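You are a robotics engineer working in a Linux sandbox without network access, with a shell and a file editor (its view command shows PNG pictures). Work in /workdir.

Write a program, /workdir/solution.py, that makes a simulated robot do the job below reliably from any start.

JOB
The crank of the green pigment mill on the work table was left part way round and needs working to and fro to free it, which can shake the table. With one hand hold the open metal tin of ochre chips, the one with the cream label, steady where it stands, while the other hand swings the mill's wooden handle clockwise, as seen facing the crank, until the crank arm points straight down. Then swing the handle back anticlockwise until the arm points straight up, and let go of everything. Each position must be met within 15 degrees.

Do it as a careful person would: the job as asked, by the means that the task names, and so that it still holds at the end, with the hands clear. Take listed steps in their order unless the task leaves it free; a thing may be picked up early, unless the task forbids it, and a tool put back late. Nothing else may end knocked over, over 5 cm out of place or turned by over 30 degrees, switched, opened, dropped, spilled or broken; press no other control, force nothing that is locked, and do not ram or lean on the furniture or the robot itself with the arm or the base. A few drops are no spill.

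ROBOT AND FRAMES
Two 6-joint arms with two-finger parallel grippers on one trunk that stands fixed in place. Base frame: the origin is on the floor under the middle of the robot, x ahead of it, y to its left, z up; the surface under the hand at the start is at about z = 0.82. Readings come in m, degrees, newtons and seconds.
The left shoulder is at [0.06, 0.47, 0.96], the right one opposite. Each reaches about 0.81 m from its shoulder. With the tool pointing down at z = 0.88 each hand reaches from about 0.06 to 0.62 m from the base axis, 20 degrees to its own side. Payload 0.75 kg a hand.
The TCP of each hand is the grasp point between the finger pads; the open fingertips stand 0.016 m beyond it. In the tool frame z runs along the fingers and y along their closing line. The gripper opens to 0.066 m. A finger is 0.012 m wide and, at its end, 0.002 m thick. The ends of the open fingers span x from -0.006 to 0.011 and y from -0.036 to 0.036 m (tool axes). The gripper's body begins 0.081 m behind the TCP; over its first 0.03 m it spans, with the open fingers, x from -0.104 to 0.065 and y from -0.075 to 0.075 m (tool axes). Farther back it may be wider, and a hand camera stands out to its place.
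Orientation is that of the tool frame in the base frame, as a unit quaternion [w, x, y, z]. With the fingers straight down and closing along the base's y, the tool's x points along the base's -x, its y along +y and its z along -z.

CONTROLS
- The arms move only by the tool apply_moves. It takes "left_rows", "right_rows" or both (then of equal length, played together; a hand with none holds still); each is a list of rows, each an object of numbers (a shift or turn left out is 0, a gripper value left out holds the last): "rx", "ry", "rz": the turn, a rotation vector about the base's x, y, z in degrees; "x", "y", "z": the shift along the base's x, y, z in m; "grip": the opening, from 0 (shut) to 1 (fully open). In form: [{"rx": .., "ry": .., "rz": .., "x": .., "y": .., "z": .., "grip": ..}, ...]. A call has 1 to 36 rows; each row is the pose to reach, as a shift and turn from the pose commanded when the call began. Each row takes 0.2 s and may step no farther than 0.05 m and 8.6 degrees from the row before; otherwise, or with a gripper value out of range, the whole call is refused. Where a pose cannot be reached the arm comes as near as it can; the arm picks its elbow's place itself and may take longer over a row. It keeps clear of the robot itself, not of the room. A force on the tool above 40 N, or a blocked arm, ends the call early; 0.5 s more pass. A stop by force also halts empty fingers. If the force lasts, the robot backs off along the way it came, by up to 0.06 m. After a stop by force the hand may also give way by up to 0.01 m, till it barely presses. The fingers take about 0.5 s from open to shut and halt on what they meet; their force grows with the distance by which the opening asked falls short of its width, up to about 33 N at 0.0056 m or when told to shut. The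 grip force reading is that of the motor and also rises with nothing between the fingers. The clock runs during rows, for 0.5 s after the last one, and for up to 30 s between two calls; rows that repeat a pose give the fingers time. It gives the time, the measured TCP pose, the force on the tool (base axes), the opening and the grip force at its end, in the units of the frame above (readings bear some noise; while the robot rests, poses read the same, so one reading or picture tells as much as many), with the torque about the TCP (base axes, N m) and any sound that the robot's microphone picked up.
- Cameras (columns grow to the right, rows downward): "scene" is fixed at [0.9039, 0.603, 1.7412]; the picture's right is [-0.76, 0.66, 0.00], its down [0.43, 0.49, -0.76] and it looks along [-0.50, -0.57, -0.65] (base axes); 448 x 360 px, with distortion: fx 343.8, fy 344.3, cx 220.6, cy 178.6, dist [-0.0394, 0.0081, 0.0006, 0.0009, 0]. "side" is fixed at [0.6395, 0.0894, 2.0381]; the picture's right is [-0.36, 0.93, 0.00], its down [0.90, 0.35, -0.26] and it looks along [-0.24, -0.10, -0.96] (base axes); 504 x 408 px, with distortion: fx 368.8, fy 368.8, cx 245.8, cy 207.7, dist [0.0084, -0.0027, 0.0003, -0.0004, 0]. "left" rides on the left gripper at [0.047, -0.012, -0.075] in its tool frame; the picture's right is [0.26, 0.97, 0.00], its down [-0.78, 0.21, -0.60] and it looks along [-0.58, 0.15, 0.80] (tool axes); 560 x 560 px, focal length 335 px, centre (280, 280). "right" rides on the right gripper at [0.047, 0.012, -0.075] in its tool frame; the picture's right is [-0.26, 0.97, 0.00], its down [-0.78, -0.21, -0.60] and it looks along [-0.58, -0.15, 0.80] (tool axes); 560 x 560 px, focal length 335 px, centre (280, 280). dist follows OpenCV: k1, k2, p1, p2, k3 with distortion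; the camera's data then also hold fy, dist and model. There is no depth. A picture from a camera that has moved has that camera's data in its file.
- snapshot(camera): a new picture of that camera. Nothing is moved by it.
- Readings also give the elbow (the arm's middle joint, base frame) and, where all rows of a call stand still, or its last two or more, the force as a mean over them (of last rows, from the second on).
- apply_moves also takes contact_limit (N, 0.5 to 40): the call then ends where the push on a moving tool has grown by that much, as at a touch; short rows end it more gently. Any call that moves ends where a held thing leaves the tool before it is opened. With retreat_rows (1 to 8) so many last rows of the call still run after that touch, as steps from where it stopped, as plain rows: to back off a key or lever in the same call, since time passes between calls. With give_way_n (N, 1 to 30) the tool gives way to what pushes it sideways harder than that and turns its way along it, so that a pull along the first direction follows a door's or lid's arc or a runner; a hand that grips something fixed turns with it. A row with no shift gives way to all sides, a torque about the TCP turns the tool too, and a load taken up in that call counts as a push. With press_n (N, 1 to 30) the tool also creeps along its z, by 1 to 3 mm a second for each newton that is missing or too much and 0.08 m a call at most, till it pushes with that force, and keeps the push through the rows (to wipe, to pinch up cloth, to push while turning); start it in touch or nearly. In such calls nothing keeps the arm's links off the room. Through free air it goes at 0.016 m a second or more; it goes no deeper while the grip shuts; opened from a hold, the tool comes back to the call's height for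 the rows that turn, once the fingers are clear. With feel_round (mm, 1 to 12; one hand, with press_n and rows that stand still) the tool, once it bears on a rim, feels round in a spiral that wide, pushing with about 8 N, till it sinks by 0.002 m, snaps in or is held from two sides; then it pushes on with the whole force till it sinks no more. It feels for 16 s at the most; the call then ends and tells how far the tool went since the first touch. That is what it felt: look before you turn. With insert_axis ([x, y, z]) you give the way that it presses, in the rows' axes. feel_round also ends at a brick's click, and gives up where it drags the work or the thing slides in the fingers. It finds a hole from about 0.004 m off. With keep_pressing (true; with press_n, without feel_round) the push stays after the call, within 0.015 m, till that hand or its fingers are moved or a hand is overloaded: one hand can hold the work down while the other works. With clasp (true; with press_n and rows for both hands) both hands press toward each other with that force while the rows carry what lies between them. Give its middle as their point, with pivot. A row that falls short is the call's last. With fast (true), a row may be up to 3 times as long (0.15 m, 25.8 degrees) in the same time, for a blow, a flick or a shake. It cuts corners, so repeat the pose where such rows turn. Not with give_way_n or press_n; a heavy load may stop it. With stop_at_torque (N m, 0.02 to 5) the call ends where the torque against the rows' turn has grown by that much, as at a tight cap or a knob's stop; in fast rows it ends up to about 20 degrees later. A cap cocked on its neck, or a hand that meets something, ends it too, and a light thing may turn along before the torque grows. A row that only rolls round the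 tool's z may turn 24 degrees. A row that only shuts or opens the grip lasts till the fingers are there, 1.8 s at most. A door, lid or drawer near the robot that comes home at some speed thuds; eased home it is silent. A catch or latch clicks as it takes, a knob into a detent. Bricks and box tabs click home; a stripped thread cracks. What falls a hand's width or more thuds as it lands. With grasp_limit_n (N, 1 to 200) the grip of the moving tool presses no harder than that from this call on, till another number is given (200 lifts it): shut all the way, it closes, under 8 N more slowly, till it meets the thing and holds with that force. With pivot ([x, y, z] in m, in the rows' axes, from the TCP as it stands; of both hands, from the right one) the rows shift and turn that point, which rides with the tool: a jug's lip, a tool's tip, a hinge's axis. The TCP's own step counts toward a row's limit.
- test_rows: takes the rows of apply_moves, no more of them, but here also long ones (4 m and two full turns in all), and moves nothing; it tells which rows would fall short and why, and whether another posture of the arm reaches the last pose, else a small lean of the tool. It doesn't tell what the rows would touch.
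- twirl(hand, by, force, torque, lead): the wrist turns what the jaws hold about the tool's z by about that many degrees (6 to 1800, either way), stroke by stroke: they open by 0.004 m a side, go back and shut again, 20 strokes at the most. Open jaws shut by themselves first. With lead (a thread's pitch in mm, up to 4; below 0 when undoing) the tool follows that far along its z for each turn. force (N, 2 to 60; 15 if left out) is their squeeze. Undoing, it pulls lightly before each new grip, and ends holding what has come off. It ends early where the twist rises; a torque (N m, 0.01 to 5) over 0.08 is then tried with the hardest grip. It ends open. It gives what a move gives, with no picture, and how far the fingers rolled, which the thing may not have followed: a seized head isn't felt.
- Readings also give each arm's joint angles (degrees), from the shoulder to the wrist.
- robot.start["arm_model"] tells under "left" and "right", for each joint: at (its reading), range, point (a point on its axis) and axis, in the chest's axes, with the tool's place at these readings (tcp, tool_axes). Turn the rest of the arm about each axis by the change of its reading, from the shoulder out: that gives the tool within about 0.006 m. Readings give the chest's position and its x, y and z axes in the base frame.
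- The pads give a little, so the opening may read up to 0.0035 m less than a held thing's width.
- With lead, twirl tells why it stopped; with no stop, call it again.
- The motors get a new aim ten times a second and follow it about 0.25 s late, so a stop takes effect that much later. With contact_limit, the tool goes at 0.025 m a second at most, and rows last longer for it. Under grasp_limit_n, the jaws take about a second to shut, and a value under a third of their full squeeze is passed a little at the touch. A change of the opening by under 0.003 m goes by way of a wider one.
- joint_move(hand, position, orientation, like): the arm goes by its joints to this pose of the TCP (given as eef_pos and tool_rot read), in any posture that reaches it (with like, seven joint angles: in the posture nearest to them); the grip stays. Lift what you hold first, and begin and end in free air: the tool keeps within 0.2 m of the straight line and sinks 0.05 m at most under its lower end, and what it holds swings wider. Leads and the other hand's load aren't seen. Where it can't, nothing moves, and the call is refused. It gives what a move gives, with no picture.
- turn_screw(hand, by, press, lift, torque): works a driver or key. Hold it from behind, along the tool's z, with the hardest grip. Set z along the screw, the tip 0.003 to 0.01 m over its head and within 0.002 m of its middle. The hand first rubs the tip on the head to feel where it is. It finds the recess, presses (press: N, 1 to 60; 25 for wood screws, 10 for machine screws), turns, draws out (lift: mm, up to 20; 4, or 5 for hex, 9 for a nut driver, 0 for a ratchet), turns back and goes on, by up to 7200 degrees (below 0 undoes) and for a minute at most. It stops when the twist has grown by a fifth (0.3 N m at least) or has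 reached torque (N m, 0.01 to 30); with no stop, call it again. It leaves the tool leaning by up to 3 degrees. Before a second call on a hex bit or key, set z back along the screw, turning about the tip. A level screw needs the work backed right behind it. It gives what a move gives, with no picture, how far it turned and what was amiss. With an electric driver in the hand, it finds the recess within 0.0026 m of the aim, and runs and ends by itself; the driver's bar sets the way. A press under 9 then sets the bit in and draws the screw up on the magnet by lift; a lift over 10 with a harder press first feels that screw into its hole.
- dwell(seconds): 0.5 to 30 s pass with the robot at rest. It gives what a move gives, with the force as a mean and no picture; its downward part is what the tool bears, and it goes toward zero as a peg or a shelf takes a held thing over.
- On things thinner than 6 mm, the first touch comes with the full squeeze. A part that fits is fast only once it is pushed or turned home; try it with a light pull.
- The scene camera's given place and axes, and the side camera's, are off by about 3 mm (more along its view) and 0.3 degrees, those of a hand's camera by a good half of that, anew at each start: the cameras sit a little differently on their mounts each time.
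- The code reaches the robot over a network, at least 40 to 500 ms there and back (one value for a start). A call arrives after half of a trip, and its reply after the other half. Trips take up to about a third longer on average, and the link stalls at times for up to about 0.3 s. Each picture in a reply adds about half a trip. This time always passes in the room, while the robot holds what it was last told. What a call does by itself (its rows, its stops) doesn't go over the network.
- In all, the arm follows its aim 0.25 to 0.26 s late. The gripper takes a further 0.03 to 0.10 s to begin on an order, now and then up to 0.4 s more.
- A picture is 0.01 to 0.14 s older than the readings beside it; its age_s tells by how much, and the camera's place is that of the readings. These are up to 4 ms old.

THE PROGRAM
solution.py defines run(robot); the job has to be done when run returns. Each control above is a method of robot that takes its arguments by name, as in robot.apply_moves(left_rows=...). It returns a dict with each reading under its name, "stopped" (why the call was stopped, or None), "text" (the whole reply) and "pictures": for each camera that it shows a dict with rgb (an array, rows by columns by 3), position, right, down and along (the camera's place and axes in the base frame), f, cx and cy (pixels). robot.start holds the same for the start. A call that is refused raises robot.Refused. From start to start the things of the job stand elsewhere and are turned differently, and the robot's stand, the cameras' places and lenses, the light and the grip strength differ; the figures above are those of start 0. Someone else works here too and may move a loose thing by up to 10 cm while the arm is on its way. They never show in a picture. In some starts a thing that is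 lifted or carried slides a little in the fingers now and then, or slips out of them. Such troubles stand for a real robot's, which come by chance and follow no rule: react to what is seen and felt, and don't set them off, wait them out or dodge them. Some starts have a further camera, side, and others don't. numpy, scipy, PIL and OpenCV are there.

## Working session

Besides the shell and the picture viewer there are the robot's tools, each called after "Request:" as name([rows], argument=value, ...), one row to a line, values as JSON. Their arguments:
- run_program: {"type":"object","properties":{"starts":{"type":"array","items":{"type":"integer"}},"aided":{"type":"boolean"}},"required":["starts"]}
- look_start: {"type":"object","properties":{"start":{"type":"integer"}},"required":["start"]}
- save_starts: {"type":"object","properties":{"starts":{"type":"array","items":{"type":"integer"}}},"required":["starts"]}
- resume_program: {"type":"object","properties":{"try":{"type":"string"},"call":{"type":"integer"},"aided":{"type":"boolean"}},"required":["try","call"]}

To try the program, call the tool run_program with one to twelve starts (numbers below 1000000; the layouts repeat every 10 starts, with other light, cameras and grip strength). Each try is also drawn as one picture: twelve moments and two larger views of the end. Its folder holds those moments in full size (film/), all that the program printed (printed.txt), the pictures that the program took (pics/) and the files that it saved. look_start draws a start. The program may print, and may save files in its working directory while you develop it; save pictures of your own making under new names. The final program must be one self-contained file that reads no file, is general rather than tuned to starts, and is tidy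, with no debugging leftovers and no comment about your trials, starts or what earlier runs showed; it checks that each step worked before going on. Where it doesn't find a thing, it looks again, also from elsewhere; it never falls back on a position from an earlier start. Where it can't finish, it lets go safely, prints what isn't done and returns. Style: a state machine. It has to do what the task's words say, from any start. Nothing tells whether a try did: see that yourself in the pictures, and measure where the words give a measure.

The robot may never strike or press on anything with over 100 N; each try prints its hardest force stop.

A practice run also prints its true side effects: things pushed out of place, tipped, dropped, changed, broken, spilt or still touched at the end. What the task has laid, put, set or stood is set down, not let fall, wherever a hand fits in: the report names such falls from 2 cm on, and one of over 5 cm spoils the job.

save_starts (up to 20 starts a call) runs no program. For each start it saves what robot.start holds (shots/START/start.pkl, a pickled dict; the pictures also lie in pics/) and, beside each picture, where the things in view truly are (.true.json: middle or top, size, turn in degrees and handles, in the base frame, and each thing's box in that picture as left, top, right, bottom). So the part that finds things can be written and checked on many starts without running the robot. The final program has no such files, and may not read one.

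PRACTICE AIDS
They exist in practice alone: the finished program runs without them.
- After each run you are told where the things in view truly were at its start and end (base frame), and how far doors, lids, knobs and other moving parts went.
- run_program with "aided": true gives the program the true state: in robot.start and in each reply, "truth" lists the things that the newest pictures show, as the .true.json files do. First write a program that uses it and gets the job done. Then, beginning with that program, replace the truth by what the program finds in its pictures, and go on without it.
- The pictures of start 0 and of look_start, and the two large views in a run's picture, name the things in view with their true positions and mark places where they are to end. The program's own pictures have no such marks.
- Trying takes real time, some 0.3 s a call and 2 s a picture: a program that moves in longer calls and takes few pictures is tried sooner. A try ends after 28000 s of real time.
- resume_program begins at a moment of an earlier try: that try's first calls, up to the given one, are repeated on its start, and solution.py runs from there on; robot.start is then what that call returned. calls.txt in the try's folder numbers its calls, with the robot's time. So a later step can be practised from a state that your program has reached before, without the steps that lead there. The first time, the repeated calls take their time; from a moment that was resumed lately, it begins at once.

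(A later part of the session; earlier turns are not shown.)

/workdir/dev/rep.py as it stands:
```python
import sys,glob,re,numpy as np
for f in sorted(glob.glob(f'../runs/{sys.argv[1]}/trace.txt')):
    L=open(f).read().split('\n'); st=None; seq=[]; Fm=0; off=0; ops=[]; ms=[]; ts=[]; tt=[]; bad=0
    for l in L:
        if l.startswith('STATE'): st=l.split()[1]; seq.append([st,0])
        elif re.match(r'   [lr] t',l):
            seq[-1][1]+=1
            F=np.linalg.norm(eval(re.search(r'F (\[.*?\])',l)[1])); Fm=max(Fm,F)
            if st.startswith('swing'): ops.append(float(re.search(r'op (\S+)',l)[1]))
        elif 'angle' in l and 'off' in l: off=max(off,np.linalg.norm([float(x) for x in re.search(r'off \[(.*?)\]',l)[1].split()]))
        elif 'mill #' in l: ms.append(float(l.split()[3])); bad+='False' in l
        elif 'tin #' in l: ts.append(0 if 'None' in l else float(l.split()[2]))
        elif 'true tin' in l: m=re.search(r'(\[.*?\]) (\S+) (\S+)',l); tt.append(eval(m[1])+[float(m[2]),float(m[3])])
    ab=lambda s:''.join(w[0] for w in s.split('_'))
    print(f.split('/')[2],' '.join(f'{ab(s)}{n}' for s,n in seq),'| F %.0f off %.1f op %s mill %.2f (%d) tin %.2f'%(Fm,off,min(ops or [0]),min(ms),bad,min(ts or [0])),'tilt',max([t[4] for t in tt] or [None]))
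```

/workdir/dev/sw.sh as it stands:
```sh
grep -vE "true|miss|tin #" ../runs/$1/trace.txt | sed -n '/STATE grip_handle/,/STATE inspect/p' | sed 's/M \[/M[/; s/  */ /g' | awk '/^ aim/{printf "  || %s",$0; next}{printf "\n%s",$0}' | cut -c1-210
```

```bash
cd /workdir/dev; ls ../runs | tail -30; bash sw.sh 013_start119; echo; echo ------; bash sw.sh 013_start109; echo; echo -----; bash sw.sh 013_start6
```

```text
010_start0
010_start1
010_start2
010_start3
010_start4
010_start5
010_start6
010_start7
010_start8
010_start9
011_start100
011_start101
011_start102
011_start103
011_start104
011_start105
011_start106
011_start107
011_start108
011_start109
011_start116
011_start119
012_start109
012_start119
013_start103
013_start107
013_start109
013_start119
013_start4
013_start6

STATE grip_handle Grasp(slant=17, depth=-0.1, lead=18)
 r t 45.8 p [0.7277, -0.23, 1.0615] F [-23.7, -12.4, 1.1] M[-0.09, -0.28, -0.21] op 0.0661 0.0 q [ 30 49 0 59 -122 50 6] 
 mill #17 True 0.66 [0.8 0.5 0.5 0.8 0.7 0.7 0. ] [ 829. -185. 1004.] [-4. -3. 2.5 45.1]
 r t 47.7 p [0.7315, -0.24, 1.0611] F [6.7, 3.1, 4.0] M[-0.09, 0.16, 0.36] op 0.0661 0.0 q [ 29 49 0 59 -123 50 6] 
 mill #18 True 0.68 [0.7 0.6 0.5 0.8 0.8 0.7 0. ] [ 829. -184. 1003.] [-3.9 -3. 2.6 44.8]
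 r t 50.5 p [0.7317, -0.2416, 1.059] F [-2.8, -1.5, 1.9] M[-0.02, 0.01, 0.23] op 0.0213 20.8 q [ 29 49 0 59 -123 50 6] 
STATE swing_down  ||  aim 44.8 angle 45.0 off [ 3.6 -0.5 1. ] [46.2]
 r t 52.2 p [0.7337, -0.2618, 1.0282] F [4.4, 6.8, 1.6] M[-0.01, -0.38, -0.28] op 0.0213 21.5 q [ 28 49 0 61 -116 49 26]   ||  aim 68.8 angle 70.5 off [ 2.7 -0.9 0.7] [71.3]
 r t 53.9 p [0.7351, -0.2672, 0.9926] F [7.3, 6.0, 1.1] M[-0.16, -0.12, -0.27] op 0.021 21.1 q [ 28 49 0 63 -109 45 45]   ||  aim 92.8 angle 95.5 off [ 2.2 -1.5 0.2] [96.1]
 r t 55.6 p [0.7354, -0.2617, 0.9651] F [1.2, 2.0, 2.7] M[-0.33, -0.21, -0.27] op 0.0203 20.9 q [ 27 49 0 64 -104 39 64]   ||  aim 116.8 angle 114.5 off [ 1.9 -2.7 -1.3] [114.4]
 r t 57.4 p [0.735, -0.2445, 0.9382] F [-4.2, -2.1, 2.7] M[-0.36, -0.21, -0.3] op 0.0199 21.0 q [ 27 50 0 64 -101 32 85]   ||  aim 140.8 angle 136.0 off [ 1.9 -2.9 -3.3] [135.3]
 r t 59.1 p [0.7339, -0.2206, 0.92] F [-13.5, -9.3, 5.9] M[-0.09, -0.02, -0.32] op 0.0196 21.1 q [ 27 51 0 64 -104 26 111]   ||  aim 164.8 angle 156.0 off [ 2.1 -2.5 -5.6] [154.5]
 r t 60.6 p [0.7328, -0.1968, 0.9126] F [-16.6, -10.1, 6.2] M[-0.04, -0.09, -0.15] op 0.0196 20.6 q [ 28 52 0 63 -109 22 132]   ||  aim 181.6 angle 172.0 off [ 2.5 -0.7 -6.7] [171.0]
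 r t 61.8 p [0.7323, -0.1874, 0.9116] F [-12.6, -9.3, 4.6] M[-0.11, -0.04, -0.26] op 0.0196 20.9 q [ 28 52 0 63 -113 20 143]   ||  aim 189.6 angle 178.0 off [ 2.7 0.2 -7. ] [177.0]
STATE swing_up  ||  aim 189.6 angle 178.0 off [ 2.7 0.2 -7. ] [177.0]
 r t 64.3 p [0.7328, -0.2063, 0.912] F [16.2, 7.1, 0.1] M[0.07, 0.19, 0.38] op 0.0189 21.4 q [ 28 52 0 63 -104 25 113]   ||  aim 165.6 angle 166.0 off [ 1.9 -1.7 -9. ] [165.7]
 r t 66.0 p [0.7336, -0.231, 0.9211] F [21.7, 9.8, 0.1] M[0.06, 0.2, 0.48] op 0.0182 20.3 q [ 28 52 0 63 -101 32 87]   ||  aim 141.6 angle 149.5 off [ 1.3 -4.7 -8.8] [149.5]
 r t 67.8 p [0.734, -0.2517, 0.9371] F [22.4, 12.9, -0.6] M[0.34, 0.31, 0.32] op 0.0178 20.8 q [ 28 51 0 64 -103 38 66]   ||  aim 117.6 angle 133.5 off [ 0.8 -7.6 -6.9] [133.9]
 r t 69.6 p [0.7343, -0.2669, 0.9585] F [-22.1, -5.8, -2.3] M[0.27, 0.09, 0.33] op 0.0171 20.8 q [ 28 51 0 63 -107 44 45]   ||  aim 93.6 angle 117.0 off [ 0.8 -9.4 -4.7] [119.0]
 r t 71.3 p [0.7366, -0.2739, 0.9866] F [-27.7, -12.5, -3.1] M[0.22, 0.2, 0.37] op 0.0178 20.7 q [ 27 51 0 62 -113 49 26]   ||  aim 69.6 angle 99.0 off [ 3.5 -8.8 -0.9] [102.2]
STATE inspect_crank
STATE grip_handle Grasp(slant=17, depth=-0.1, lead=18)
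 r t 84.9 p [0.7326, -0.2587, 0.9852] F [-22.1, -11.0, 3.0] M[-0.09, -0.21, -0.27] op 0.0661 0.0 q [ 28 48 0 65 -110 42 56] 
 mill #25 False 0.62 [0.6 0.6 0.5 0.7 0.6 0.8 0.6] [ 828. -181. 998.] [ -4.1 -2.6 2.6 101.9]
 mill #25 True 0.62 [0.6 0.6 0.5 0.7 0.6 0.8 0.6] [ 828. -181. 998.] [ -4.1 -2.6 2.6 102. ]
 r t 87.5 p [0.7339, -0.2631, 0.9843] F [-21.4, -11.5, 3.1] M[0.02, 0.1, 0.38] op 0.0661 0.1 q [ 28 48 0 64 -108 42 53] 
 mill #26 False 0.62 [0.6 0.6 0.6 0.7 0.6 0.8 0.6] [ 828. -181. 998.] [ -4.1 -2.5 2.5 101.8]
 mill #26 True 0.62 [0.6 0.6 0.6 0.8 0.6 0.8 0.6] [ 828. -181. 998.] [ -4.1 -2.5 2.5 101.8]
 r t 91.0 p [0.7342, -0.264, 0.9841] F [-14.0, -5.3, 2.1] M[-0.19, -0.25, -0.25] op 0.022 21.4 q [ 27 48 0 64 -108 42 53] 
STATE swing_up  ||  aim 101.8 angle 101.0 off [2.5 0.7 0.2] [102.2]
 r t 92.7 p [0.7336, -0.2662, 1.0057] F [-20.2, -9.7, -0.3] M[0.31, 0.21, 0.17] op 0.0213 21.3 q [ 28 48 0 63 -113 47 34]   ||  aim 77.8 angle 86.0 off [ 2.7 -0.5 0.5] [87.5]
 r t 94.4 p [0.7329, -0.2566, 1.0396] F [-29.7, -14.9, -0.2] M[0.13, 0.35, 0.1] op 0.021 20.9 q [ 28 48 0 61 -119 50 13]   ||  aim 53.8 angle 61.5 off [ 4.3 -1.1 1.2] [63.3]
 r t 96.1 p [0.7309, -0.2355, 1.0661] F [-20.6, -14.9, 0.7] M[0.19, 0.1, -0.03] op 0.0206 20.9 q [ 29 49 0 60 -127 50 -5]   ||  aim 29.8 angle 38.5 off [ 5.1 -1.4 2.7] [40.5]
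 r t 97.8 p [0.7289, -0.2094, 1.0808] F [-16.0, -15.9, 1.7] M[0.25, -0.33, -0.23] op 0.0206 21.2 q [ 30 49 0 58 -135 48 -23]   ||  aim 5.8 angle 18.5 off [ 5.8 -0.6 3.9] [20.2]
 r t 99.2 p [0.7276, -0.1908, 1.0845] F [-12.3, -12.4, 2.5] M[0.28, -0.24, -0.31] op 0.0203 21.2 q [ 30 50 0 57 -139 47 -33]   ||  aim -7.1 angle 6.0 off [6.1 0.4 3.9] [7.2]
 r t 100.3 p [0.7271, -0.1839, 1.0852] F [-14.5, -13.6, 3.7] M[0.25, -0.29, -0.32] op 0.0203 21.2 q [ 30 50 0 57 -141 46 -38]   ||  aim -13.1 angle 1.0 off [6.2 0.1 4.2] [2.7]
STATE inspect_crank

------

STATE grip_handle Grasp(slant=17, depth=-0.1, lead=18)
 r t 49.0 p [0.7386, -0.2306, 1.0611] F [-25.5, -13.5, 1.0] M[-0.07, -0.24, -0.21] op 0.0659 0.1 q [ 30 51 0 54 -121 49 4] 
 mill #16 True 0.75 [0.8 0.7 0.7 0.9 0.7 0.8 0. ] [ 837. -180. 1003.] [-3.8 -2.8 2.3 44.8]
 r t 51.2 p [0.7397, -0.2329, 1.0573] F [-16.6, -8.4, 2.3] M[0.04, 0.23, 0.3] op 0.0659 0.0 q [ 30 52 0 54 -121 49 3] 
 mill #17 True 0.75 [0.8 0.7 0.7 0.9 0.7 0.8 0. ] [ 837. -179. 1004.] [-4. -2.8 2.3 45.1]
 r t 54.3 p [0.7399, -0.2346, 1.0568] F [-17.3, -12.0, 3.3] M[-0.07, 0.4, 0.4] op 0.0227 20.7 q [ 30 52 0 54 -121 50 3] 
STATE swing_down  ||  aim 45.1 angle 45.5 off [ 3.6 1.9 -1.9] [45.2]
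 r t 56.2 p [0.7425, -0.2546, 1.0256] F [14.4, 9.8, 0.8] M[0.23, -0.12, -0.42] op 0.023 20.5 q [ 29 52 0 56 -113 49 22]   ||  aim 69.1 angle 73.0 off [ 3.3 3.2 -1.3] [73.3]
 r t 58.0 p [0.7437, -0.2587, 0.9888] F [17.8, 11.6, 0.5] M[0.02, -0.24, -0.33] op 0.0227 20.8 q [ 28 52 0 58 -106 44 42]   ||  aim 93.1 angle 101.0 off [2.6 3.1 0.4] [101.0]
 r t 59.9 p [0.744, -0.2505, 0.9616] F [8.7, 4.9, 0.9] M[-0.3, -0.35, -0.35] op 0.0227 21.0 q [ 28 52 0 59 -101 39 60]   ||  aim 117.1 angle 122.5 off [2.5 1.7 1.3] [122.5]
 r t 61.8 p [0.7438, -0.2344, 0.9406] F [3.9, 2.1, 3.3] M[-0.33, -0.15, -0.36] op 0.0227 21.6 q [ 27 52 0 59 -97 32 80]   ||  aim 141.1 angle 141.5 off [2.7 1.1 0.6] [142.4]
 r t 63.6 p [0.7425, -0.2107, 0.9259] F [-9.5, -6.4, 6.0] M[-0.22, -0.09, -0.14] op 0.0227 20.9 q [ 27 53 0 59 -98 25 104]   ||  aim 165.1 angle 162.0 off [2.7 0.3 0.4] [163.4]
 r t 65.0 p [0.7419, -0.1963, 0.9216] F [-18.2, -11.2, 6.6] M[-0.24, -0.35, 0.02] op 0.0227 20.7 q [ 28 53 0 59 -101 22 119]   ||  aim 177.7 angle 172.5 off [ 3. 0.5 -0. ] [174.4]
 r t 66.2 p [0.7415, -0.1874, 0.9209] F [-10.1, -7.9, 7.2] M[-0.2, -0.15, -0.17] op 0.0227 20.8 q [ 28 54 0 59 -105 20 130]   ||  aim 185.2 angle 179.0 off [3.2 0.4 0.3] [180.8]
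STATE swing_up  ||  aim 185.2 angle 179.0 off [3.2 0.4 0.3] [180.8]
 r t 68.9 p [0.7419, -0.2072, 0.9228] F [23.9, 11.5, 0.6] M[0.11, 0.0, 0.32] op 0.0227 21.1 q [ 28 53 0 59 -98 26 102]   ||  aim 161.2 angle 165.0 off [ 2.3 -0.2 -1.3] [166.1]
 r t 70.8 p [0.7429, -0.2294, 0.9332] F [14.1, 9.4, 0.2] M[0.41, 0.19, 0.36] op 0.0227 21.1 q [ 28 53 0 59 -98 32 78]   ||  aim 137.2 angle 148.0 off [ 2.1 -1.1 -1.2] [147.8]
 r t 72.7 p [0.7429, -0.2477, 0.9502] F [10.1, 7.2, -0.3] M[0.43, 0.22, 0.3] op 0.0227 21.3 q [ 28 53 0 59 -101 39 58]   ||  aim 113.2 angle 130.0 off [ 1.5 -1.3 -1.4] [130.0]
 r t 74.5 p [0.743, -0.2602, 0.9739] F [-5.9, 0.4, -0.4] M[0.21, 0.38, 0.2] op 0.0221 21.6 q [ 28 53 0 58 -106 45 38]   ||  aim 89.2 angle 111.5 off [ 1.6 -1.7 -0.3] [111.3]
 r t 76.4 p [0.7444, -0.2641, 1.0066] F [-33.0, -14.5, -0.9] M[0.33, 0.31, 0.02] op 0.0221 21.0 q [ 28 53 0 56 -112 49 18]   ||  aim 65.2 angle 88.0 off [ 4. -1.8 0.1] [87.9]
 r t 78.3 p [0.7443, -0.2533, 1.0404] F [-24.6, -15.3, 0.0] M[0.17, 0.32, 0.11] op 0.0219 21.3 q [ 28 53 0 55 -121 51 0]   ||  aim 41.2 angle 63.5 off [ 6. -1.1 1.5] [62.8]
 r t 80.3 p [0.7417, -0.2262, 1.0702] F [-18.1, -15.2, -0.1] M[0.06, -0.14, -0.36] op 0.0216 21.0 q [ 29 53 0 53 -130 50 -18]   ||  aim 17.2 angle 35.0 off [ 6.7 -1.4 2.6] [34.4]
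 r t 82.1 p [0.7393, -0.1934, 1.0828] F [-14.4, -16.1, 4.1] M[0.07, -0.22, -0.24] op 0.0213 21.1 q [ 30 53 0 52 -138 46 -35]   ||  aim -6.8 angle 11.0 off [7.1 0. 3.5] [9.6]
 r t 83.6 p [0.7382, -0.1795, 1.0834] F [-10.8, -15.2, 6.3] M[0.2, -0.27, -0.17] op 0.0211 20.7 q [ 30 54 0 51 -142 45 -43]   ||  aim -17.8 angle 1.5 off [7.1 0.6 3.2] [0.1]
STATE inspect_crank

-----

STATE grip_handle Grasp(slant=21, depth=-0.097, lead=18)
 r t 44.5 p [0.7376, -0.2668, 1.0463] F [-24.5, -12.3, 0.4] M[-0.09, -0.19, -0.21] op 0.0661 0.1 q [ 28 51 0 56 -116 53 5] 
 mill #16 True 0.73 [0.8 0.7 0.6 0.9 0.7 0.8 0. ] [ 832. -210. 991.] [ 0.7 0.2 0.5 45. ]
 r t 47.1 p [0.7381, -0.2665, 1.0458] F [-4.5, -1.5, 3.6] M[0.24, 0.46, 0.14] op 0.022 33.1 q [ 28 51 0 56 -116 53 5] 
STATE swing_down  ||  aim 45.0 angle 44.5 off [ 2.2 1.1 -1.4] [45.4]
 r t 48.8 p [0.7387, -0.2848, 1.016] F [7.5, 9.9, 0.9] M[-0.02, -0.36, -0.3] op 0.022 32.6 q [ 28 51 0 57 -106 52 22]   ||  aim 69.0 angle 70.5 off [ 2.3 3. -0.9] [70.4]
 r t 50.5 p [0.7383, -0.289, 0.9704] F [13.6, 9.5, -0.2] M[-0.18, -0.2, -0.21] op 0.0212 33.2 q [ 27 51 0 59 -97 47 39]   ||  aim 93.0 angle 104.5 off [1.5 1.7 0.4] [103.7]
 r t 52.2 p [0.7379, -0.2764, 0.9421] F [26.9, 15.2, 0.3] M[-0.3, -0.14, -0.26] op 0.0209 33.4 q [ 26 50 0 61 -90 39 56]   ||  aim 117.0 angle 127.0 off [1.2 1.1 0.4] [125.8]
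 r t 54.0 p [0.7373, -0.2583, 0.9232] F [-12.4, -2.5, 2.4] M[-0.4, -0.06, -0.12] op 0.0203 32.7 q [ 26 50 0 61 -82 32 72]   ||  aim 141.0 angle 146.0 off [ 0.7 -0. -0.1] [143.5]
 r t 55.8 p [0.7371, -0.2304, 0.9099] F [-17.0, -6.5, 4.8] M[-0.21, -0.11, -0.1] op 0.02 33.2 q [ 26 51 0 61 -81 23 94]   ||  aim 164.8 angle 168.0 off [ 0.8 -0.5 -1.3] [164.1]
 r t 57.1 p [0.737, -0.2147, 0.9071] F [-7.6, -1.3, 4.3] M[-0.01, 0.07, -0.23] op 0.0197 33.2 q [ 26 51 0 61 -83 18 108]   ||  aim 176.8 angle 179.0 off [ 0.9 -0.2 -2.2] [175.0]
STATE swing_up  ||  aim 176.8 angle 179.0 off [ 0.9 -0.2 -2.2] [175.0]
 r t 59.5 p [0.7368, -0.2403, 0.9108] F [5.7, 5.0, 0.4] M[0.26, -0.03, 0.39] op 0.0194 32.7 q [ 26 51 0 61 -81 26 84]   ||  aim 152.8 angle 161.0 off [ 0.4 -0.8 -3. ] [157.8]
 r t 61.2 p [0.7368, -0.2669, 0.9256] F [-7.1, -1.2, -1.1] M[0.38, 0.02, 0.26] op 0.0191 32.7 q [ 26 51 0 61 -85 35 65]   ||  aim 128.8 angle 140.0 off [ 0.1 -1.9 -2.8] [137.7]
 r t 62.9 p [0.7372, -0.2873, 0.9516] F [-25.8, -9.6, -0.2] M[0.4, -0.02, 0.24] op 0.0191 33.1 q [ 26 51 0 60 -91 43 47]   ||  aim 104.8 angle 117.5 off [ 0.4 -2.9 -1.3] [115.8]
 r t 64.6 p [0.7379, -0.2966, 0.9835] F [-30.5, -13.2, -0.2] M[0.37, 0.2, 0.28] op 0.0191 33.2 q [ 27 51 0 59 -100 49 31]   ||  aim 80.8 angle 94.5 off [ 1.2 -3.8 -0.3] [93.8]
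 r t 65.9 p [0.7377, -0.2967, 0.9966] F [7.4, 5.4, 1.7] M[-0.37, 0.01, -0.17] op 0.0188 33.4 q [ 27 51 0 58 -103 51 24]   ||  aim 80.8 angle 85.5 off [ 1.1 -4.1 0.2] [85.1]  ||  aim 85.5 angle 85.5 off [ 1.1 -4
 r t 67.6 p [0.7379, -0.2895, 1.0268] F [-30.2, -13.5, 0.0] M[0.19, 0.02, 0.34] op 0.0188 33.1 q [ 27 51 0 58 -112 54 9]   ||  aim 61.5 angle 64.5 off [ 1.6 -5.1 2.2] [64.8]
 r t 69.3 p [0.738, -0.2695, 1.055] F [2.5, -1.3, 1.7] M[0.34, -0.01, -0.17] op 0.0186 32.6 q [ 27 51 0 58 -124 54 -6]   ||  aim 37.5 angle 42.0 off [ 2.1 -4.5 5.4] [42.3]
 r t 71.0 p [0.7383, -0.2431, 1.0722] F [-19.3, -11.8, 1.2] M[0.38, -0.11, -0.42] op 0.0183 32.8 q [ 28 51 0 58 -135 52 -22]   ||  aim 13.5 angle 21.5 off [ 2.9 -3. 7.7] [22.2]
 r t 72.8 p [0.7381, -0.2241, 1.0779] F [-6.9, -7.5, 1.9] M[0.33, -0.2, -0.41] op 0.0183 32.9 q [ 28 51 0 58 -142 50 -31]   ||  aim -1.5 angle 9.0 off [ 2.9 -1.2 8.9] [9.3]
 r t 74.0 p [0.738, -0.2111, 1.0788] F [0.0, -4.9, 4.4] M[0.39, -0.3, -0.33] op 0.0183 32.8 q [ 28 51 0 58 -146 48 -37]   ||  aim -10.5 angle 0.5 off [ 3. -0.2 8.8] [1.0]
STATE inspect_crank
```

```bash
cd /workdir/dev; diff p2_v11.bak p2_job.py | head -220
```

```text
41,43c41,46
<     def spare_reach(self, position, rotation):
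<         wrist = position - self.hand_length * rotation[:, 2]
<         return self.arm_length - np.linalg.norm(wrist - self.shoulder)
---
>     def is_at_ease(self, position, rotation):
>         """Whether neither the elbow nor the wrist is nearly straight at that pose."""
>         reach = position - self.hand_length * rotation[:, 2] - self.shoulder
>         sideways = np.cross(Z, reach) / np.linalg.norm(reach[:2])
>         return (self.arm_length - np.linalg.norm(reach) > LEAST_SPARE_REACH
>                 and abs(rotation[:, 2] @ sideways) > np.sin(np.radians(LEAST_WRIST_BEND)))
78c81
< Grasp = namedtuple("Grasp", "slant depth spare_reach")
---
> Grasp = namedtuple("Grasp", "slant depth lead")
85c88,89
<     toward the shaft's line, which keeps its body clear of what lies on the table.
---
>     toward the shaft's line and its roll leads the crank's, both of which keep the
>     wide body of the gripper clear of what lies on the table.
88c92
<     return position, turn((angle - DOWN) * X) @ hand_axes(grasp.slant)
---
>     return position, turn((angle + grasp.lead - DOWN) * X) @ hand_axes(grasp.slant)
142c146,148
< GRASPS = [Grasp(27, -0.09, 0.05), Grasp(23, -0.099, 0.02), Grasp(17, -0.1, 0.0)]
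---
> GRASPS = [Grasp(25, -0.09, 18), Grasp(21, -0.097, 18), Grasp(27, -0.09, 0), Grasp(17, -0.1, 18)]
> LEAST_SPARE_REACH = 0.028
> LEAST_WRIST_BEND = 9
169c175
<         self.roll = None
---
>         self.aim = None
177a184,185
>             self.choose_grasp: self.find_mill,
>             self.survey_swing: self.find_mill,
181d188
<             self.survey_swing: self.find_mill,
213,214c220,221
<                 self.mill, self.sightings = fit.pose, []
<                 return self.survey_swing
---
>                 self.mill = fit.pose
>                 return self.choose_grasp
216a224,230
>     def choose_grasp(self):
>         """From close by, take the first grasp that the arm can keep all through the swing."""
>         if not self.look_from_front(DOWN):
>             raise Setback("the mill is not where it seemed to be")
>         self.grasp = next(filter(self.is_workable, GRASPS), GRASPS[-1])
>         return self.survey_swing
> 
220d233
<         self.grasp = self.reachable_grasp()
223,227c236,237
<             for aside in (0, 0.02):
<                 self.stand_off(angle, aside)
<                 if self.see_mill():
<                     self.sightings.append(Arc.sighting(angle, self.mill, self.right.position))
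<                     break
---
>             if self.look_from_front(angle):
>                 self.sightings.append(Arc.sighting(angle, self.mill, self.right.position))
270c280
<         self.stand_off(self.mill[6])
---
>         seen = self.look_from_front(self.mill[6], with_crank=True)
272c282
<             if not self.see_mill(with_crank=True):
---
>             if not seen:
277a288
>             seen = self.see_mill(with_crank=True)
292,293c303,304
<         self.roll = self.mill[6]
<         self.arc = Arc(self.grasp, self.sightings, Arc.sighting(self.roll, self.mill, self.right.position))
---
>         self.aim = self.mill[6]
>         self.arc = Arc(self.grasp, self.sightings, Arc.sighting(self.aim, self.mill, self.right.position))
310,315c321,324
<         for aside in (0, 0.025, -0.025):
<             self.stand_off(self.mill[6], aside)
<             if self.see_mill(with_crank=True):
<                 self.came_up = self.went_down and abs(self.mill[6] - UP) < FINAL_TOLERANCE
<                 return self.finish if self.came_up else self.line_up_with_handle
<         raise Setback("the crank is not in sight")
---
>         if not self.look_from_front(self.mill[6], with_crank=True):
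>             raise Setback("the crank is not in sight")
>         self.came_up = self.went_down and abs(self.mill[6] - UP) < FINAL_TOLERANCE
>         return self.finish if self.came_up else self.line_up_with_handle
374,384c383,393
<     def reachable_grasp(self):
<         """The most slanted grasp that leaves the elbow some bend all through the swing."""
<         for grasp in GRASPS:
<             poses = (in_mill_frame(grasp, angle) for angle in np.linspace(UP, DOWN, 7))
<             spare = min(self.right.spare_reach(self.mill[:3] + position, rotation) for position, rotation in poses)
<             if spare > grasp.spare_reach:
<                 return grasp
<         return GRASPS[-1]
< 
<     def stand_off(self, angle, aside=0.0):
<         self.right.go(*at_mill(self.mill, self.grasp, angle, SURVEY_OFFSET + aside * Y))
---
>     def look_from_front(self, angle, with_crank=False):
>         """Look at the mill, rolled as for that crank angle; if need be, also from either side."""
>         for aside in (0, 0.025, -0.025):
>             self.right.go(*at_mill(self.mill, self.grasp, angle, SURVEY_OFFSET + aside * Y))
>             if self.see_mill(with_crank):
>                 return True
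>         return False
> 
>     def is_workable(self, grasp):
>         poses = (in_mill_frame(grasp, angle) for angle in np.linspace(UP, DOWN, 7))
>         return all(self.right.is_at_ease(self.mill[:3] + position, rotation) for position, rotation in poses)
400c409
<         """Follow the arc in short stretches, each from where the crank has got to."""
---
>         """Follow the arc in short stretches, till the hand reads that the crank is there."""
408c417,418
<             stretch = np.clip(left_over if abs(left_over) < 15 else 0.7 * left_over, -STRETCH, STRETCH)
---
>             if abs(self.aim - angle) > STRETCH:
>                 break
410c420
<                 self.follow_arc(angle, angle + stretch)
---
>                 self.follow_arc(np.clip(left_over if abs(left_over) < 15 else 0.7 * left_over, -STRETCH, STRETCH))
414c424
<                 self.roll = self.mill[6] = self.arc.angle_at(self.right.position)
---
>                 self.aim = self.mill[6] = self.arc.angle_at(self.right.position)
419,421c429,430
<     def follow_arc(self, start, end):
<         origin, origin_rotation = self.arc.pose(start)[0], self.arc.pose(self.roll)[1]
<         rows = int(max(abs(end - start), abs(end - self.roll)) / 5) + 1
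---
>     def follow_arc(self, stretch):
>         origin, origin_rotation = self.arc.pose(self.aim)
423,426c432,435
<         for share in np.linspace(0, 1, rows + 1)[1:]:
<             position = self.arc.pose(start + share * (end - start))[0] + share * self.right.relief()
<             rotation = self.arc.pose(self.roll + share * (end - self.roll))[1]
<             moves.append(np.r_[position - origin, turn_vector(rotation @ origin_rotation.T)])
---
>         for share in np.linspace(0, 1, int(abs(stretch) / 5) + 2)[1:]:
>             position, rotation = self.arc.pose(self.aim + share * stretch)
>             moves.append(np.r_[position - origin + share * self.right.relief(),
>                                turn_vector(rotation @ origin_rotation.T)])
428c437
<         self.roll = end
---
>         self.aim += stretch
```

```bash
cd /workdir/dev; python3 rep.py '011*'; python3 rep.py '013*'; for s in 011_start119 011_start106 013_start103; do echo; echo == $s; bash sw.sh $s | sed 's/M\[[^]]*\]//; s/q \[[^]]*\]//'; done
```

```text
011_start100 fm1 ss5 ft1 hot3 pt2 luwh3 gh3 sd8 su8 ic3 f4 | F 22 off 7.4 op 0.0193 mill 0.75 (0) tin 0.81 tilt None
011_start101 fm1 ss5 ft1 hot4 pt3 luwh3 gh2 sd6 su8 ic3 f4 | F 26 off 5.6 op 0.0209 mill 0.65 (0) tin 0.71 tilt None
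011_start102 fm1 ss5 ft1 hot3 pt3 luwh3 gh3 sd6 su8 ic3 f4 | F 25 off 4.3 op 0.022 mill 0.75 (0) tin 0.57 tilt None
011_start103 fm1 ss5 ft1 hot3 pt2 luwh3 gh2 sd7 su10 ic3 f4 | F 28 off 7.5 op 0.0192 mill 0.72 (0) tin 0.78 tilt None
011_start104 fm1 ss5 ft1 hot3 pt2 luwh2 gh2 sd6 su8 ic3 f4 | F 20 off 9.7 op 0.0194 mill 0.76 (0) tin 0.81 tilt None
011_start105 fm1 ss5 ft1 hot3 pt2 luwh2 gh2 sd7 su8 ic3 f4 | F 23 off 6.2 op 0.02 mill 0.73 (0) tin 0.82 tilt None
011_start106 fm1 ss5 ft1 hot4 pt2 luwh3 gh2 sd6 su10 ic3 f4 | F 28 off 6.3 op 0.0221 mill 0.74 (0) tin 0.65 tilt None
011_start107 fm1 ss5 ft1 hot3 pt2 luwh3 gh2 sd9 su8 ic3 f4 | F 25 off 5.3 op 0.0204 mill 0.73 (0) tin 0.80 tilt None
011_start108 fm1 ss5 ft1 hot3 pt2 luwh3 gh2 sd6 su9 ic3 f4 | F 28 off 6.2 op 0.0226 mill 0.72 (0) tin 0.77 tilt None
011_start109 fm1 ss5 ft1 hot3 pt3 luwh3 gh3 sd6 su10 ic3 f4 | F 36 off 10.5 op 0.0211 mill 0.73 (0) tin 0.80 tilt None
011_start116 fm1 ss5 ft1 hot3 pt3 luwh2 gh2 sd6 su9 ic3 f4 | F 30 off 3.9 op 0.0227 mill 0.76 (0) tin 0.72 tilt None
011_start119 fm1 ss5 ft1 hot3 pt2 luwh3 gh3 sd7 su13 ic3 f4 | F 36 off 13.0 op 0.0182 mill 0.65 (0) tin 0.78 tilt None
013_start103 fm1 cg1 ss5 ft1 hot3 pt2 luwh3 gh2 sd6 su8 ic3 f4 | F 31 off 4.2 op 0.0226 mill 0.70 (0) tin 0.77 tilt 0.0
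013_start107 fm1 cg1 ss6 ft1 hot3 pt2 luwh3 gh2 sd6 su8 ic3 f4 | F 28 off 4.2 op 0.0226 mill 0.70 (1) tin 0.77 tilt 2.0
013_start109 fm1 cg1 ss5 ft1 hot3 pt3 luwh2 gh3 sd7 su9 ic3 f4 | F 36 off 7.9 op 0.0211 mill 0.74 (0) tin 0.80 tilt 1.0
013_start119 fm1 cg1 ss5 ft1 hot3 pt3 luwh3 gh3 sd7 su5 ic3 luwh3 gh3 su6 ic3 f4 | F 33 off 10.5 op 0.0171 mill 0.62 (2) tin 0.78 tilt 2.0
013_start4 fm1 cg1 ss5 ft1 hot3 pt2 luwh3 gh2 sd6 su8 ic3 f4 | F 21 off 3.6 op 0.0223 mill 0.71 (0) tin 0.74 tilt 3.0
013_start6 fm1 cg1 ss5 ft1 hot4 pt2 luwh2 gh2 sd6 su10 ic3 f4 | F 33 off 9.4 op 0.0183 mill 0.70 (0) tin 0.73 tilt 0.0

== 011_start119

STATE grip_handle Grasp(slant=23, depth=-0.099, spare_reach=0.02)
 r t 43.1 p [0.7268, -0.2346, 1.0536] F [-24.5, -12.7, 2.2]  op 0.0661 0.0  
 mill #15 True 0.65 [0.6 0.6 0.5 0.8 0.6 0.7 0.4] [ 827. -180. 1003.] [-3.9 -3.1 3. 45. ]
 r t 44.9 p [0.7282, -0.2372, 1.0564] F [-22.4, -12.2, 2.4]  op 0.0661 0.1  
 mill #16 True 0.67 [0.7 0.5 0.6 0.8 0.7 0.7 0.5] [ 827. -181. 1004.] [-4. -3.1 2.9 45.1]
 r t 47.5 p [0.729, -0.2382, 1.0586] F [-4.6, -1.9, 4.5]  op 0.0217 20.8  
STATE swing_down
 angle 45.0 off [ 1. 0.3 -0.4] 
 r t 49.2 p [0.7312, -0.2576, 1.0318] F [-22.8, -11.7, 3.6]  op 0.0217 20.7  
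 angle 68.5 off [-0.2 0.5 -0.1] 
 r t 50.9 p [0.7328, -0.2653, 0.9995] F [-18.7, -9.3, 4.5]  op 0.0213 20.8  
 angle 92.0 off [-1.5 0. 0.1] 
 r t 52.8 p [0.734, -0.2594, 0.9662] F [-22.2, -9.7, 4.1]  op 0.0213 21.5  
 angle 116.0 off [-2.1 -0.6 -0. ] 
 r t 54.7 p [0.7337, -0.2422, 0.9394] F [-15.4, -7.3, 4.1]  op 0.021 21.1  
 angle 138.0 off [-2.8 -0.9 -1.3] 
 r t 56.4 p [0.7335, -0.2192, 0.9226] F [-23.3, -13.3, 6.3]  op 0.021 20.9  
 angle 158.0 off [-2.3 -1.1 -2.3] 
 r t 58.0 p [0.733, -0.2028, 0.9167] F [-9.7, -7.3, 4.6]  op 0.0206 21.0  
 angle 170.0 off [-1.9 -0.8 -2.9] 
 r t 59.3 p [0.7327, -0.1924, 0.9147] F [-20.5, -15.3, 6.4]  op 0.0206 21.4  
 angle 177.0 off [-1.5 -0.2 -3.4] 
STATE swing_up
 angle 177.0 off [-1.5 -0.2 -3.4] 
 r t 61.9 p [0.7332, -0.2221, 0.9245] F [-12.3, -7.9, 8.0]  op 0.021 20.4  
 angle 155.5 off [-2.7 -0.8 -1.9] 
 r t 63.6 p [0.7337, -0.2428, 0.939] F [10.6, 2.5, 0.6]  op 0.0203 20.8  
 angle 138.0 off [-2.8 -1.5 -1.7] 
 r t 65.3 p [0.7331, -0.2536, 0.9518] F [27.2, 13.4, 0.1]  op 0.0196 21.4  
 angle 126.5 off [-3.3 -1.9 -1.4] 
 r t 67.1 p [0.7328, -0.2611, 0.9639] F [30.8, 18.4, -4.7]  op 0.0196 20.5  
 angle 117.0 off [-3.3 -2.9 -1. ] 
 r t 68.8 p [0.7333, -0.2661, 0.9778] F [6.8, 9.9, -9.8]  op 0.0196 20.8  
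 angle 106.5 off [-2.2 -3.1 -1.2] 
 r t 70.5 p [0.7355, -0.2688, 0.9883] F [10.7, 11.3, -18.9]  op 0.0196 21.4  
 angle 99.5 off [ 0.5 -4. -0.4] 
 r t 72.0 p [0.7374, -0.2707, 0.9947] F [-2.4, -1.6, 0.4]  op 0.0199 21.2  
 angle 95.5 off [ 2.8 -5.5 0.3] 
 angle 95.5 off [ 2.8 -5.5 0.3] 
 r t 73.8 p [0.7364, -0.2682, 1.0182] F [15.4, 6.6, 0.4]  op 0.0192 20.6  
 angle 79.5 off [ 3.6 -5.1 1.2] 
 r t 75.6 p [0.7359, -0.2609, 1.0377] F [-1.8, -1.8, -1.4]  op 0.0196 20.5  
 angle 66.0 off [ 4.8 -4.4 2.6] 
 r t 77.5 p [0.7355, -0.2428, 1.0649] F [-6.9, -5.4, -6.2]  op 0.0196 21.0  
 angle 45.0 off [ 7.5 -4.3 5.9] 
 r t 79.2 p [0.7338, -0.2123, 1.0839] F [-6.8, -8.3, -5.9]  op 0.0189 20.8  
 angle 22.0 off [ 9.2 -1.7 7.9] 
 r t 80.8 p [0.7317, -0.1872, 1.0895] F [-3.7, -6.1, -5.6]  op 0.0185 21.5  
 angle 5.5 off [9.3 0.4 8.7] 
 r t 81.9 p [0.7313, -0.1769, 1.0894] F [12.7, 3.8, -5.4]  op 0.0182 20.9  
 angle -1.0 off [9.6 1.5 8.6] 
STATE inspect_crank

== 011_start106

STATE grip_handle Grasp(slant=23, depth=-0.099, spare_reach=0.02)
 r t 40.5 p [0.7348, -0.2646, 1.0425] F [-24.6, -11.0, 3.0]  op 0.066 0.1  
 mill #16 True 0.75 [0.7 0.7 0.7 0.9 0.7 0.8 0.6] [ 832. -209. 989.] [ 0.8 0.2 0.6 44.9]
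 r t 43.8 p [0.7356, -0.2651, 1.0428] F [-12.4, -5.6, 3.5]  op 0.0226 31.6  
STATE swing_down
 angle 45.5 off [ 1.5 2.1 -1.9] 
 r t 45.5 p [0.7356, -0.2817, 1.0159] F [-18.5, -7.7, 2.8]  op 0.0226 31.9  
 angle 69.0 off [ 1.1 3.1 -1.4] 
 r t 47.1 p [0.7352, -0.2861, 0.9855] F [-14.7, -7.9, 2.3]  op 0.0226 31.9  
 angle 92.5 off [ 0.3 3.7 -0. ] 
 r t 48.9 p [0.7351, -0.2779, 0.956] F [-16.3, -8.9, 5.0]  op 0.0226 32.2  
 angle 116.5 off [-0.1 3.2 2. ] 
 r t 50.5 p [0.735, -0.2567, 0.9309] F [-11.0, -4.0, 4.4]  op 0.0226 32.3  
 angle 141.5 off [-0.5 2.2 3. ] 
 r t 52.4 p [0.7349, -0.2277, 0.9169] F [-13.9, -6.2, 5.2]  op 0.0226 31.8  
 angle 165.5 off [-0.7 1. 3. ] 
 r t 53.7 p [0.7352, -0.2077, 0.9149] F [-5.6, 1.0, 3.6]  op 0.0226 32.2  
 angle 180.5 off [-0.4 0.1 3.1] 
STATE swing_up
 angle 180.5 off [-0.4 0.1 3.1] 
 r t 55.9 p [0.7348, -0.2364, 0.9197] F [-0.6, -0.5, 3.8]  op 0.0226 32.7  
 angle 159.0 off [-0.8 1.1 3.3] 
 r t 57.5 p [0.7351, -0.2595, 0.9326] F [12.2, 8.7, 2.1]  op 0.0226 31.8  
 angle 139.0 off [-0.4 2.1 2.6] 
 r t 59.2 p [0.735, -0.2757, 0.9502] F [21.0, 14.5, -0.4]  op 0.0226 31.9  
 angle 121.0 off [-0.3 2.3 1.6] 
 r t 60.9 p [0.7348, -0.2842, 0.9682] F [20.1, 16.7, -0.7]  op 0.0226 32.1  
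 angle 106.0 off [-0.3 2.4 0.9] 
 r t 62.5 p [0.7353, -0.2878, 0.9884] F [-7.2, 2.4, -2.8]  op 0.0226 32.7  
 angle 90.5 off [0.5 2.1 0.1] 
 r t 64.2 p [0.7358, -0.2851, 1.0106] F [-19.7, -0.9, -5.6]  op 0.0226 31.7  
 angle 74.0 off [ 1.2 1.8 -0.2] 
 r t 65.8 p [0.7384, -0.2699, 1.0411] F [-10.7, 3.7, -6.5]  op 0.0226 31.7  
 angle 48.5 off [ 4.2 0.2 -0.5] 
 r t 67.7 p [0.7395, -0.2383, 1.0642] F [2.4, 9.9, -12.1]  op 0.0223 31.7  
 angle 20.5 off [ 5.7 -0.2 0.3] 
 r t 69.1 p [0.7398, -0.2156, 1.0696] F [5.1, 13.0, -11.3]  op 0.0221 32.2  
 angle 4.0 off [ 6.1 -0. 0.5] 
 r t 70.2 p [0.7399, -0.2112, 1.0703] F [17.0, 16.1, -11.6]  op 0.0221 32.1  
 angle 1.0 off [6.2 0.1 0.9] 
STATE inspect_crank

== 013_start103

STATE grip_handle Grasp(slant=25, depth=-0.09, lead=18)
 r t 39.0 p [0.6934, -0.2027, 1.0545] F [-22.8, -16.2, 1.1]  op 0.066 0.2  
 mill #16 True 0.70 [0.7 0.6 0.6 0.9 0.6 0.8 0. ] [ 784. -150. 999.] [-1.6 -1.5 0.7 44.8]
 r t 41.5 p [0.6941, -0.2028, 1.0537] F [-15.1, -9.2, 1.0]  op 0.0226 33.5  
STATE swing_down  ||  aim 44.8 angle 44.0 off [ 1.4 1.9 -1.8] [44.0]
 r t 43.1 p [0.6957, -0.2217, 1.0262] F [7.3, 11.3, 2.0]  op 0.0226 33.2    ||  aim 68.8 angle 68.5 off [ 1. 3.1 -1.2] [68.6]
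 r t 44.8 p [0.6971, -0.2272, 0.9873] F [11.8, 13.8, 0.5]  op 0.0227 32.8    ||  aim 92.8 angle 98.0 off [0.6 3.8 0.7] [97.9]
 r t 46.4 p [0.6973, -0.2163, 0.9547] F [17.6, 15.8, 1.3]  op 0.0226 33.0    ||  aim 116.8 angle 123.5 off [0.2 3.1 1.7] [123.4]
 r t 48.0 p [0.6971, -0.1945, 0.9314] F [15.4, 13.4, 1.6]  op 0.0226 32.9    ||  aim 140.8 angle 147.5 off [0.3 1.5 2.5] [147.0]
 r t 49.6 p [0.6969, -0.1665, 0.919] F [14.8, 13.9, 1.5]  op 0.0226 32.6    ||  aim 163.6 angle 170.0 off [1.2 0.3 2.2] [169.7]
 r t 50.8 p [0.6962, -0.1533, 0.9173] F [10.6, 10.6, 2.4]  op 0.0226 33.2    ||  aim 173.6 angle 179.5 off [1.1 0.1 2. ] [179.5]
STATE swing_up  ||  aim 173.6 angle 179.5 off [1.1 0.1 2. ] [179.5]
 r t 52.8 p [0.697, -0.1841, 0.9252] F [4.6, 2.8, 0.3]  op 0.0226 32.7    ||  aim 149.6 angle 156.5 off [0.5 0.8 2.5] [156.1]
 r t 54.4 p [0.6968, -0.2101, 0.9457] F [-12.9, -9.6, 0.3]  op 0.0226 33.2    ||  aim 125.6 angle 132.0 off [-0.3 2.2 2.3] [131.8]
 r t 56.0 p [0.697, -0.2252, 0.9744] F [-22.1, -15.3, -0.2]  op 0.0226 33.3    ||  aim 101.6 angle 107.5 off [0.2 3.3 0.9] [107.8]
 r t 57.6 p [0.6961, -0.2277, 1.0065] F [-22.9, -17.6, -0.3]  op 0.0226 33.0    ||  aim 77.6 angle 83.5 off [ 0.4 2.9 -0.6] [84.0]
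 r t 59.2 p [0.6954, -0.2167, 1.0371] F [-19.6, -13.0, -0.4]  op 0.0226 32.4    ||  aim 53.6 angle 59.5 off [ 1.4 2.1 -1.6] [60.0]
 r t 60.8 p [0.6939, -0.1936, 1.0609] F [-24.9, -19.2, 1.1]  op 0.0226 33.2    ||  aim 29.6 angle 35.5 off [ 2. 1.5 -2.1] [35.7]
 r t 62.4 p [0.693, -0.1641, 1.0731] F [1.0, -1.9, 1.7]  op 0.0226 33.3    ||  aim 5.6 angle 12.5 off [ 3.1 0.9 -2.3] [12.2]
 r t 63.6 p [0.6923, -0.1465, 1.0745] F [14.1, 7.1, 2.4]  op 0.0226 33.4    ||  aim -6.9 angle -0.5 off [ 3.4 0.1 -2.5] [-0.7]
STATE inspect_crank
```

```bash
cd /workdir/dev; cat > t12.py <<'EOF'
import sys,glob,re,numpy as np
for pat in sys.argv[1:]:
  for f in sorted(glob.glob(f'../runs/{pat}/trace.txt')):
    L=open(f).read().split('\n'); op=None; out=[]; g=''
    for l in L:
        if 'STATE grip_handle' in l: g=re.sub(r'[a-z_]+=','',l.split('Grasp')[-1])
        if re.match(r'   r t',l): op=float(re.search(r'op (\S+)',l)[1])
        elif 'angle' in l and 'off' in l:
            a=np.radians(float(re.search(r'angle (\S+)',l)[1])); o=[float(x) for x in re.search(r'off \[(.*?)\]',l)[1].split()]
            out.append((-np.sin(a)*o[1]+np.cos(a)*o[2],op*1000))
    print(f.split('/')[2],g,' '.join('%+.0f/%.1f'%x for x in out[::2]))
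EOF
python3 t12.py '010*' '011*' '012*' '013*'
```

```text
010_start0 (27, -0.088) -4/22.7 -4/22.7 -3/22.7 -3/22.7 -3/22.7 -3/22.7 -3/22.7
010_start1 (27, -0.088) -3/22.7 -3/22.7 -3/22.7 -3/22.7 -3/22.7 -2/22.7 -4/22.7
010_start2 (27, -0.088) +1/22.1 +0/21.6 +2/20.4 +2/20.2 +2/19.9 +4/19.9 +4/19.7
010_start3 (27, -0.088) +0/21.8 +0/21.1 +4/20.2 +5/20.0 +3/19.7 +5/19.5 +5/19.4
010_start4 (27, -0.088) +1/22.4 +2/22.0 +8/20.8 +9/20.4 +9/20.4 +8/19.8 +7/19.6 +8/19.3 +10/19.0
010_start5 (27, -0.088) -2/22.4 -2/22.3 +0/21.0 +0/20.8 +1/20.5 +2/20.4 +2/20.4
010_start6 (27, -0.088) -5/22.6 -5/22.3 +3/19.4 +3/19.4 +3/19.4 +3/19.4 +4/19.4 +5/19.1
010_start7 (27, -0.088) -0/22.0 +1/21.7 +5/20.6 +6/20.3 +5/19.9 +5/19.9 +4/19.6
010_start8 (27, -0.088) -7/22.8 -5/22.8 -4/22.8 -4/22.8 -5/22.8 -4/22.8 -4/22.8
010_start9 (23, -0.095) -6/22.4 -3/22.4 -2/22.4 -2/22.4 -3/22.4 -4/22.4 -3/22.4
011_start100 (27, -0.09, 0.05) +0/22.1 +1/21.9 +5/20.7 +7/20.0 +7/20.0 +6/20.0 +5/20.0 +6/19.6 +6/19.3
011_start101 (27, -0.09, 0.05) -3/22.5 -3/22.8 -2/22.3 +0/22.1 +1/21.6 +1/21.4 +2/21.4 +2/20.9
011_start102 (27, -0.09, 0.05) -1/22.5 -1/22.5 -2/22.5 -2/22.2 -1/22.0 -1/22.0 +1/22.0 +1/22.0
011_start103 (23, -0.099, 0.02) -1/22.4 -1/22.4 -1/22.4 -0/22.4 -0/22.4 -1/22.2 +1/21.5 +3/20.9 +5/19.5 +6/19.2
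011_start104 (27, -0.09, 0.05) +2/20.7 +2/20.5 +7/19.8 +9/19.6 +7/19.6 +4/19.4 +5/19.4 +6/19.4
011_start105 (27, -0.09, 0.05) -2/22.6 -3/22.9 +0/21.5 +1/20.9 +1/20.6 +1/20.6 +3/20.6 +4/20.0 +3/20.0
011_start106 (23, -0.099, 0.02) -3/22.6 -4/22.6 -4/22.6 -3/22.6 -3/22.6 -3/22.6 -2/22.6 -0/22.6 +0/22.1
011_start107 (27, -0.09, 0.05) -1/22.6 -0/22.6 +1/22.2 +4/21.8 +4/21.6 +4/21.6 +3/21.4 +4/21.2 +5/20.8 +5/20.4
011_start108 (23, -0.099, 0.02) -5/22.6 -6/22.6 -6/22.6 -6/22.8 -6/22.6 -5/22.6 -4/22.6 -3/22.8 -4/22.6
011_start109 (23, -0.099, 0.02) -4/22.7 -3/22.7 -3/22.7 -2/22.7 -2/22.7 -2/22.7 -2/23.0 +1/22.7 +3/21.3
011_start116 (23, -0.099, 0.02) -2/22.7 -2/22.7 -3/22.7 -2/22.7 -3/22.7 -2/22.7 -2/22.7 -2/22.7 -3/22.7
011_start119 (23, -0.099, 0.02) -0/21.7 -0/21.3 +2/21.0 +3/20.6 +3/20.6 +2/20.3 +3/19.6 +4/19.6 +5/19.9 +5/19.6 +8/18.9 +9/18.2
012_start109 (23, -0.099, 0.02) -4/22.7 -4/22.7 -3/22.7 -2/22.7 -2/22.7 -3/22.7 -2/22.7 -1/22.7 -1/22.7
012_start119 (23, -0.099, 0.02) -3/22.7 -3/22.4 -2/22.4 -0/22.4 -0/22.4 -1/22.0 -0/20.6 +1/20.6 +0/20.3 +5/19.2 +6/18.9
013_start103 (25, -0.09, 18) -3/22.6 -4/22.7 -3/22.6 -2/22.6 -3/22.6 -3/22.6 -3/22.6 -2/22.6
013_start107 (25, -0.09, 18) -3/22.6 -3/22.6 -1/22.6 -0/22.6 -0/22.6 -2/22.6 -2/22.6 -2/22.6
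013_start109 (17, -0.1, 18) -3/22.7 -3/22.7 -1/22.7 -0/22.7 -0/22.7 +2/22.7 +2/22.1 +2/21.9 +3/21.3
013_start119 (17, -0.1, 18) +1/21.3 +1/21.0 +4/19.9 +7/19.6 +7/19.6 +10/18.2 +11/17.1 -1/22.0 +2/21.0 +4/20.6 +4/20.3
013_start4 (27, -0.09, 0) -0/22.6 -0/22.6 +1/22.6 +3/22.6 +2/22.6 +0/22.6 +1/22.6 +0/22.4
013_start6 (21, -0.097, 18) -2/22.0 -2/21.2 +0/20.3 +2/19.7 +3/19.4 +3/19.1 +4/18.8 +6/18.8 +8/18.3 +9/18.3
```

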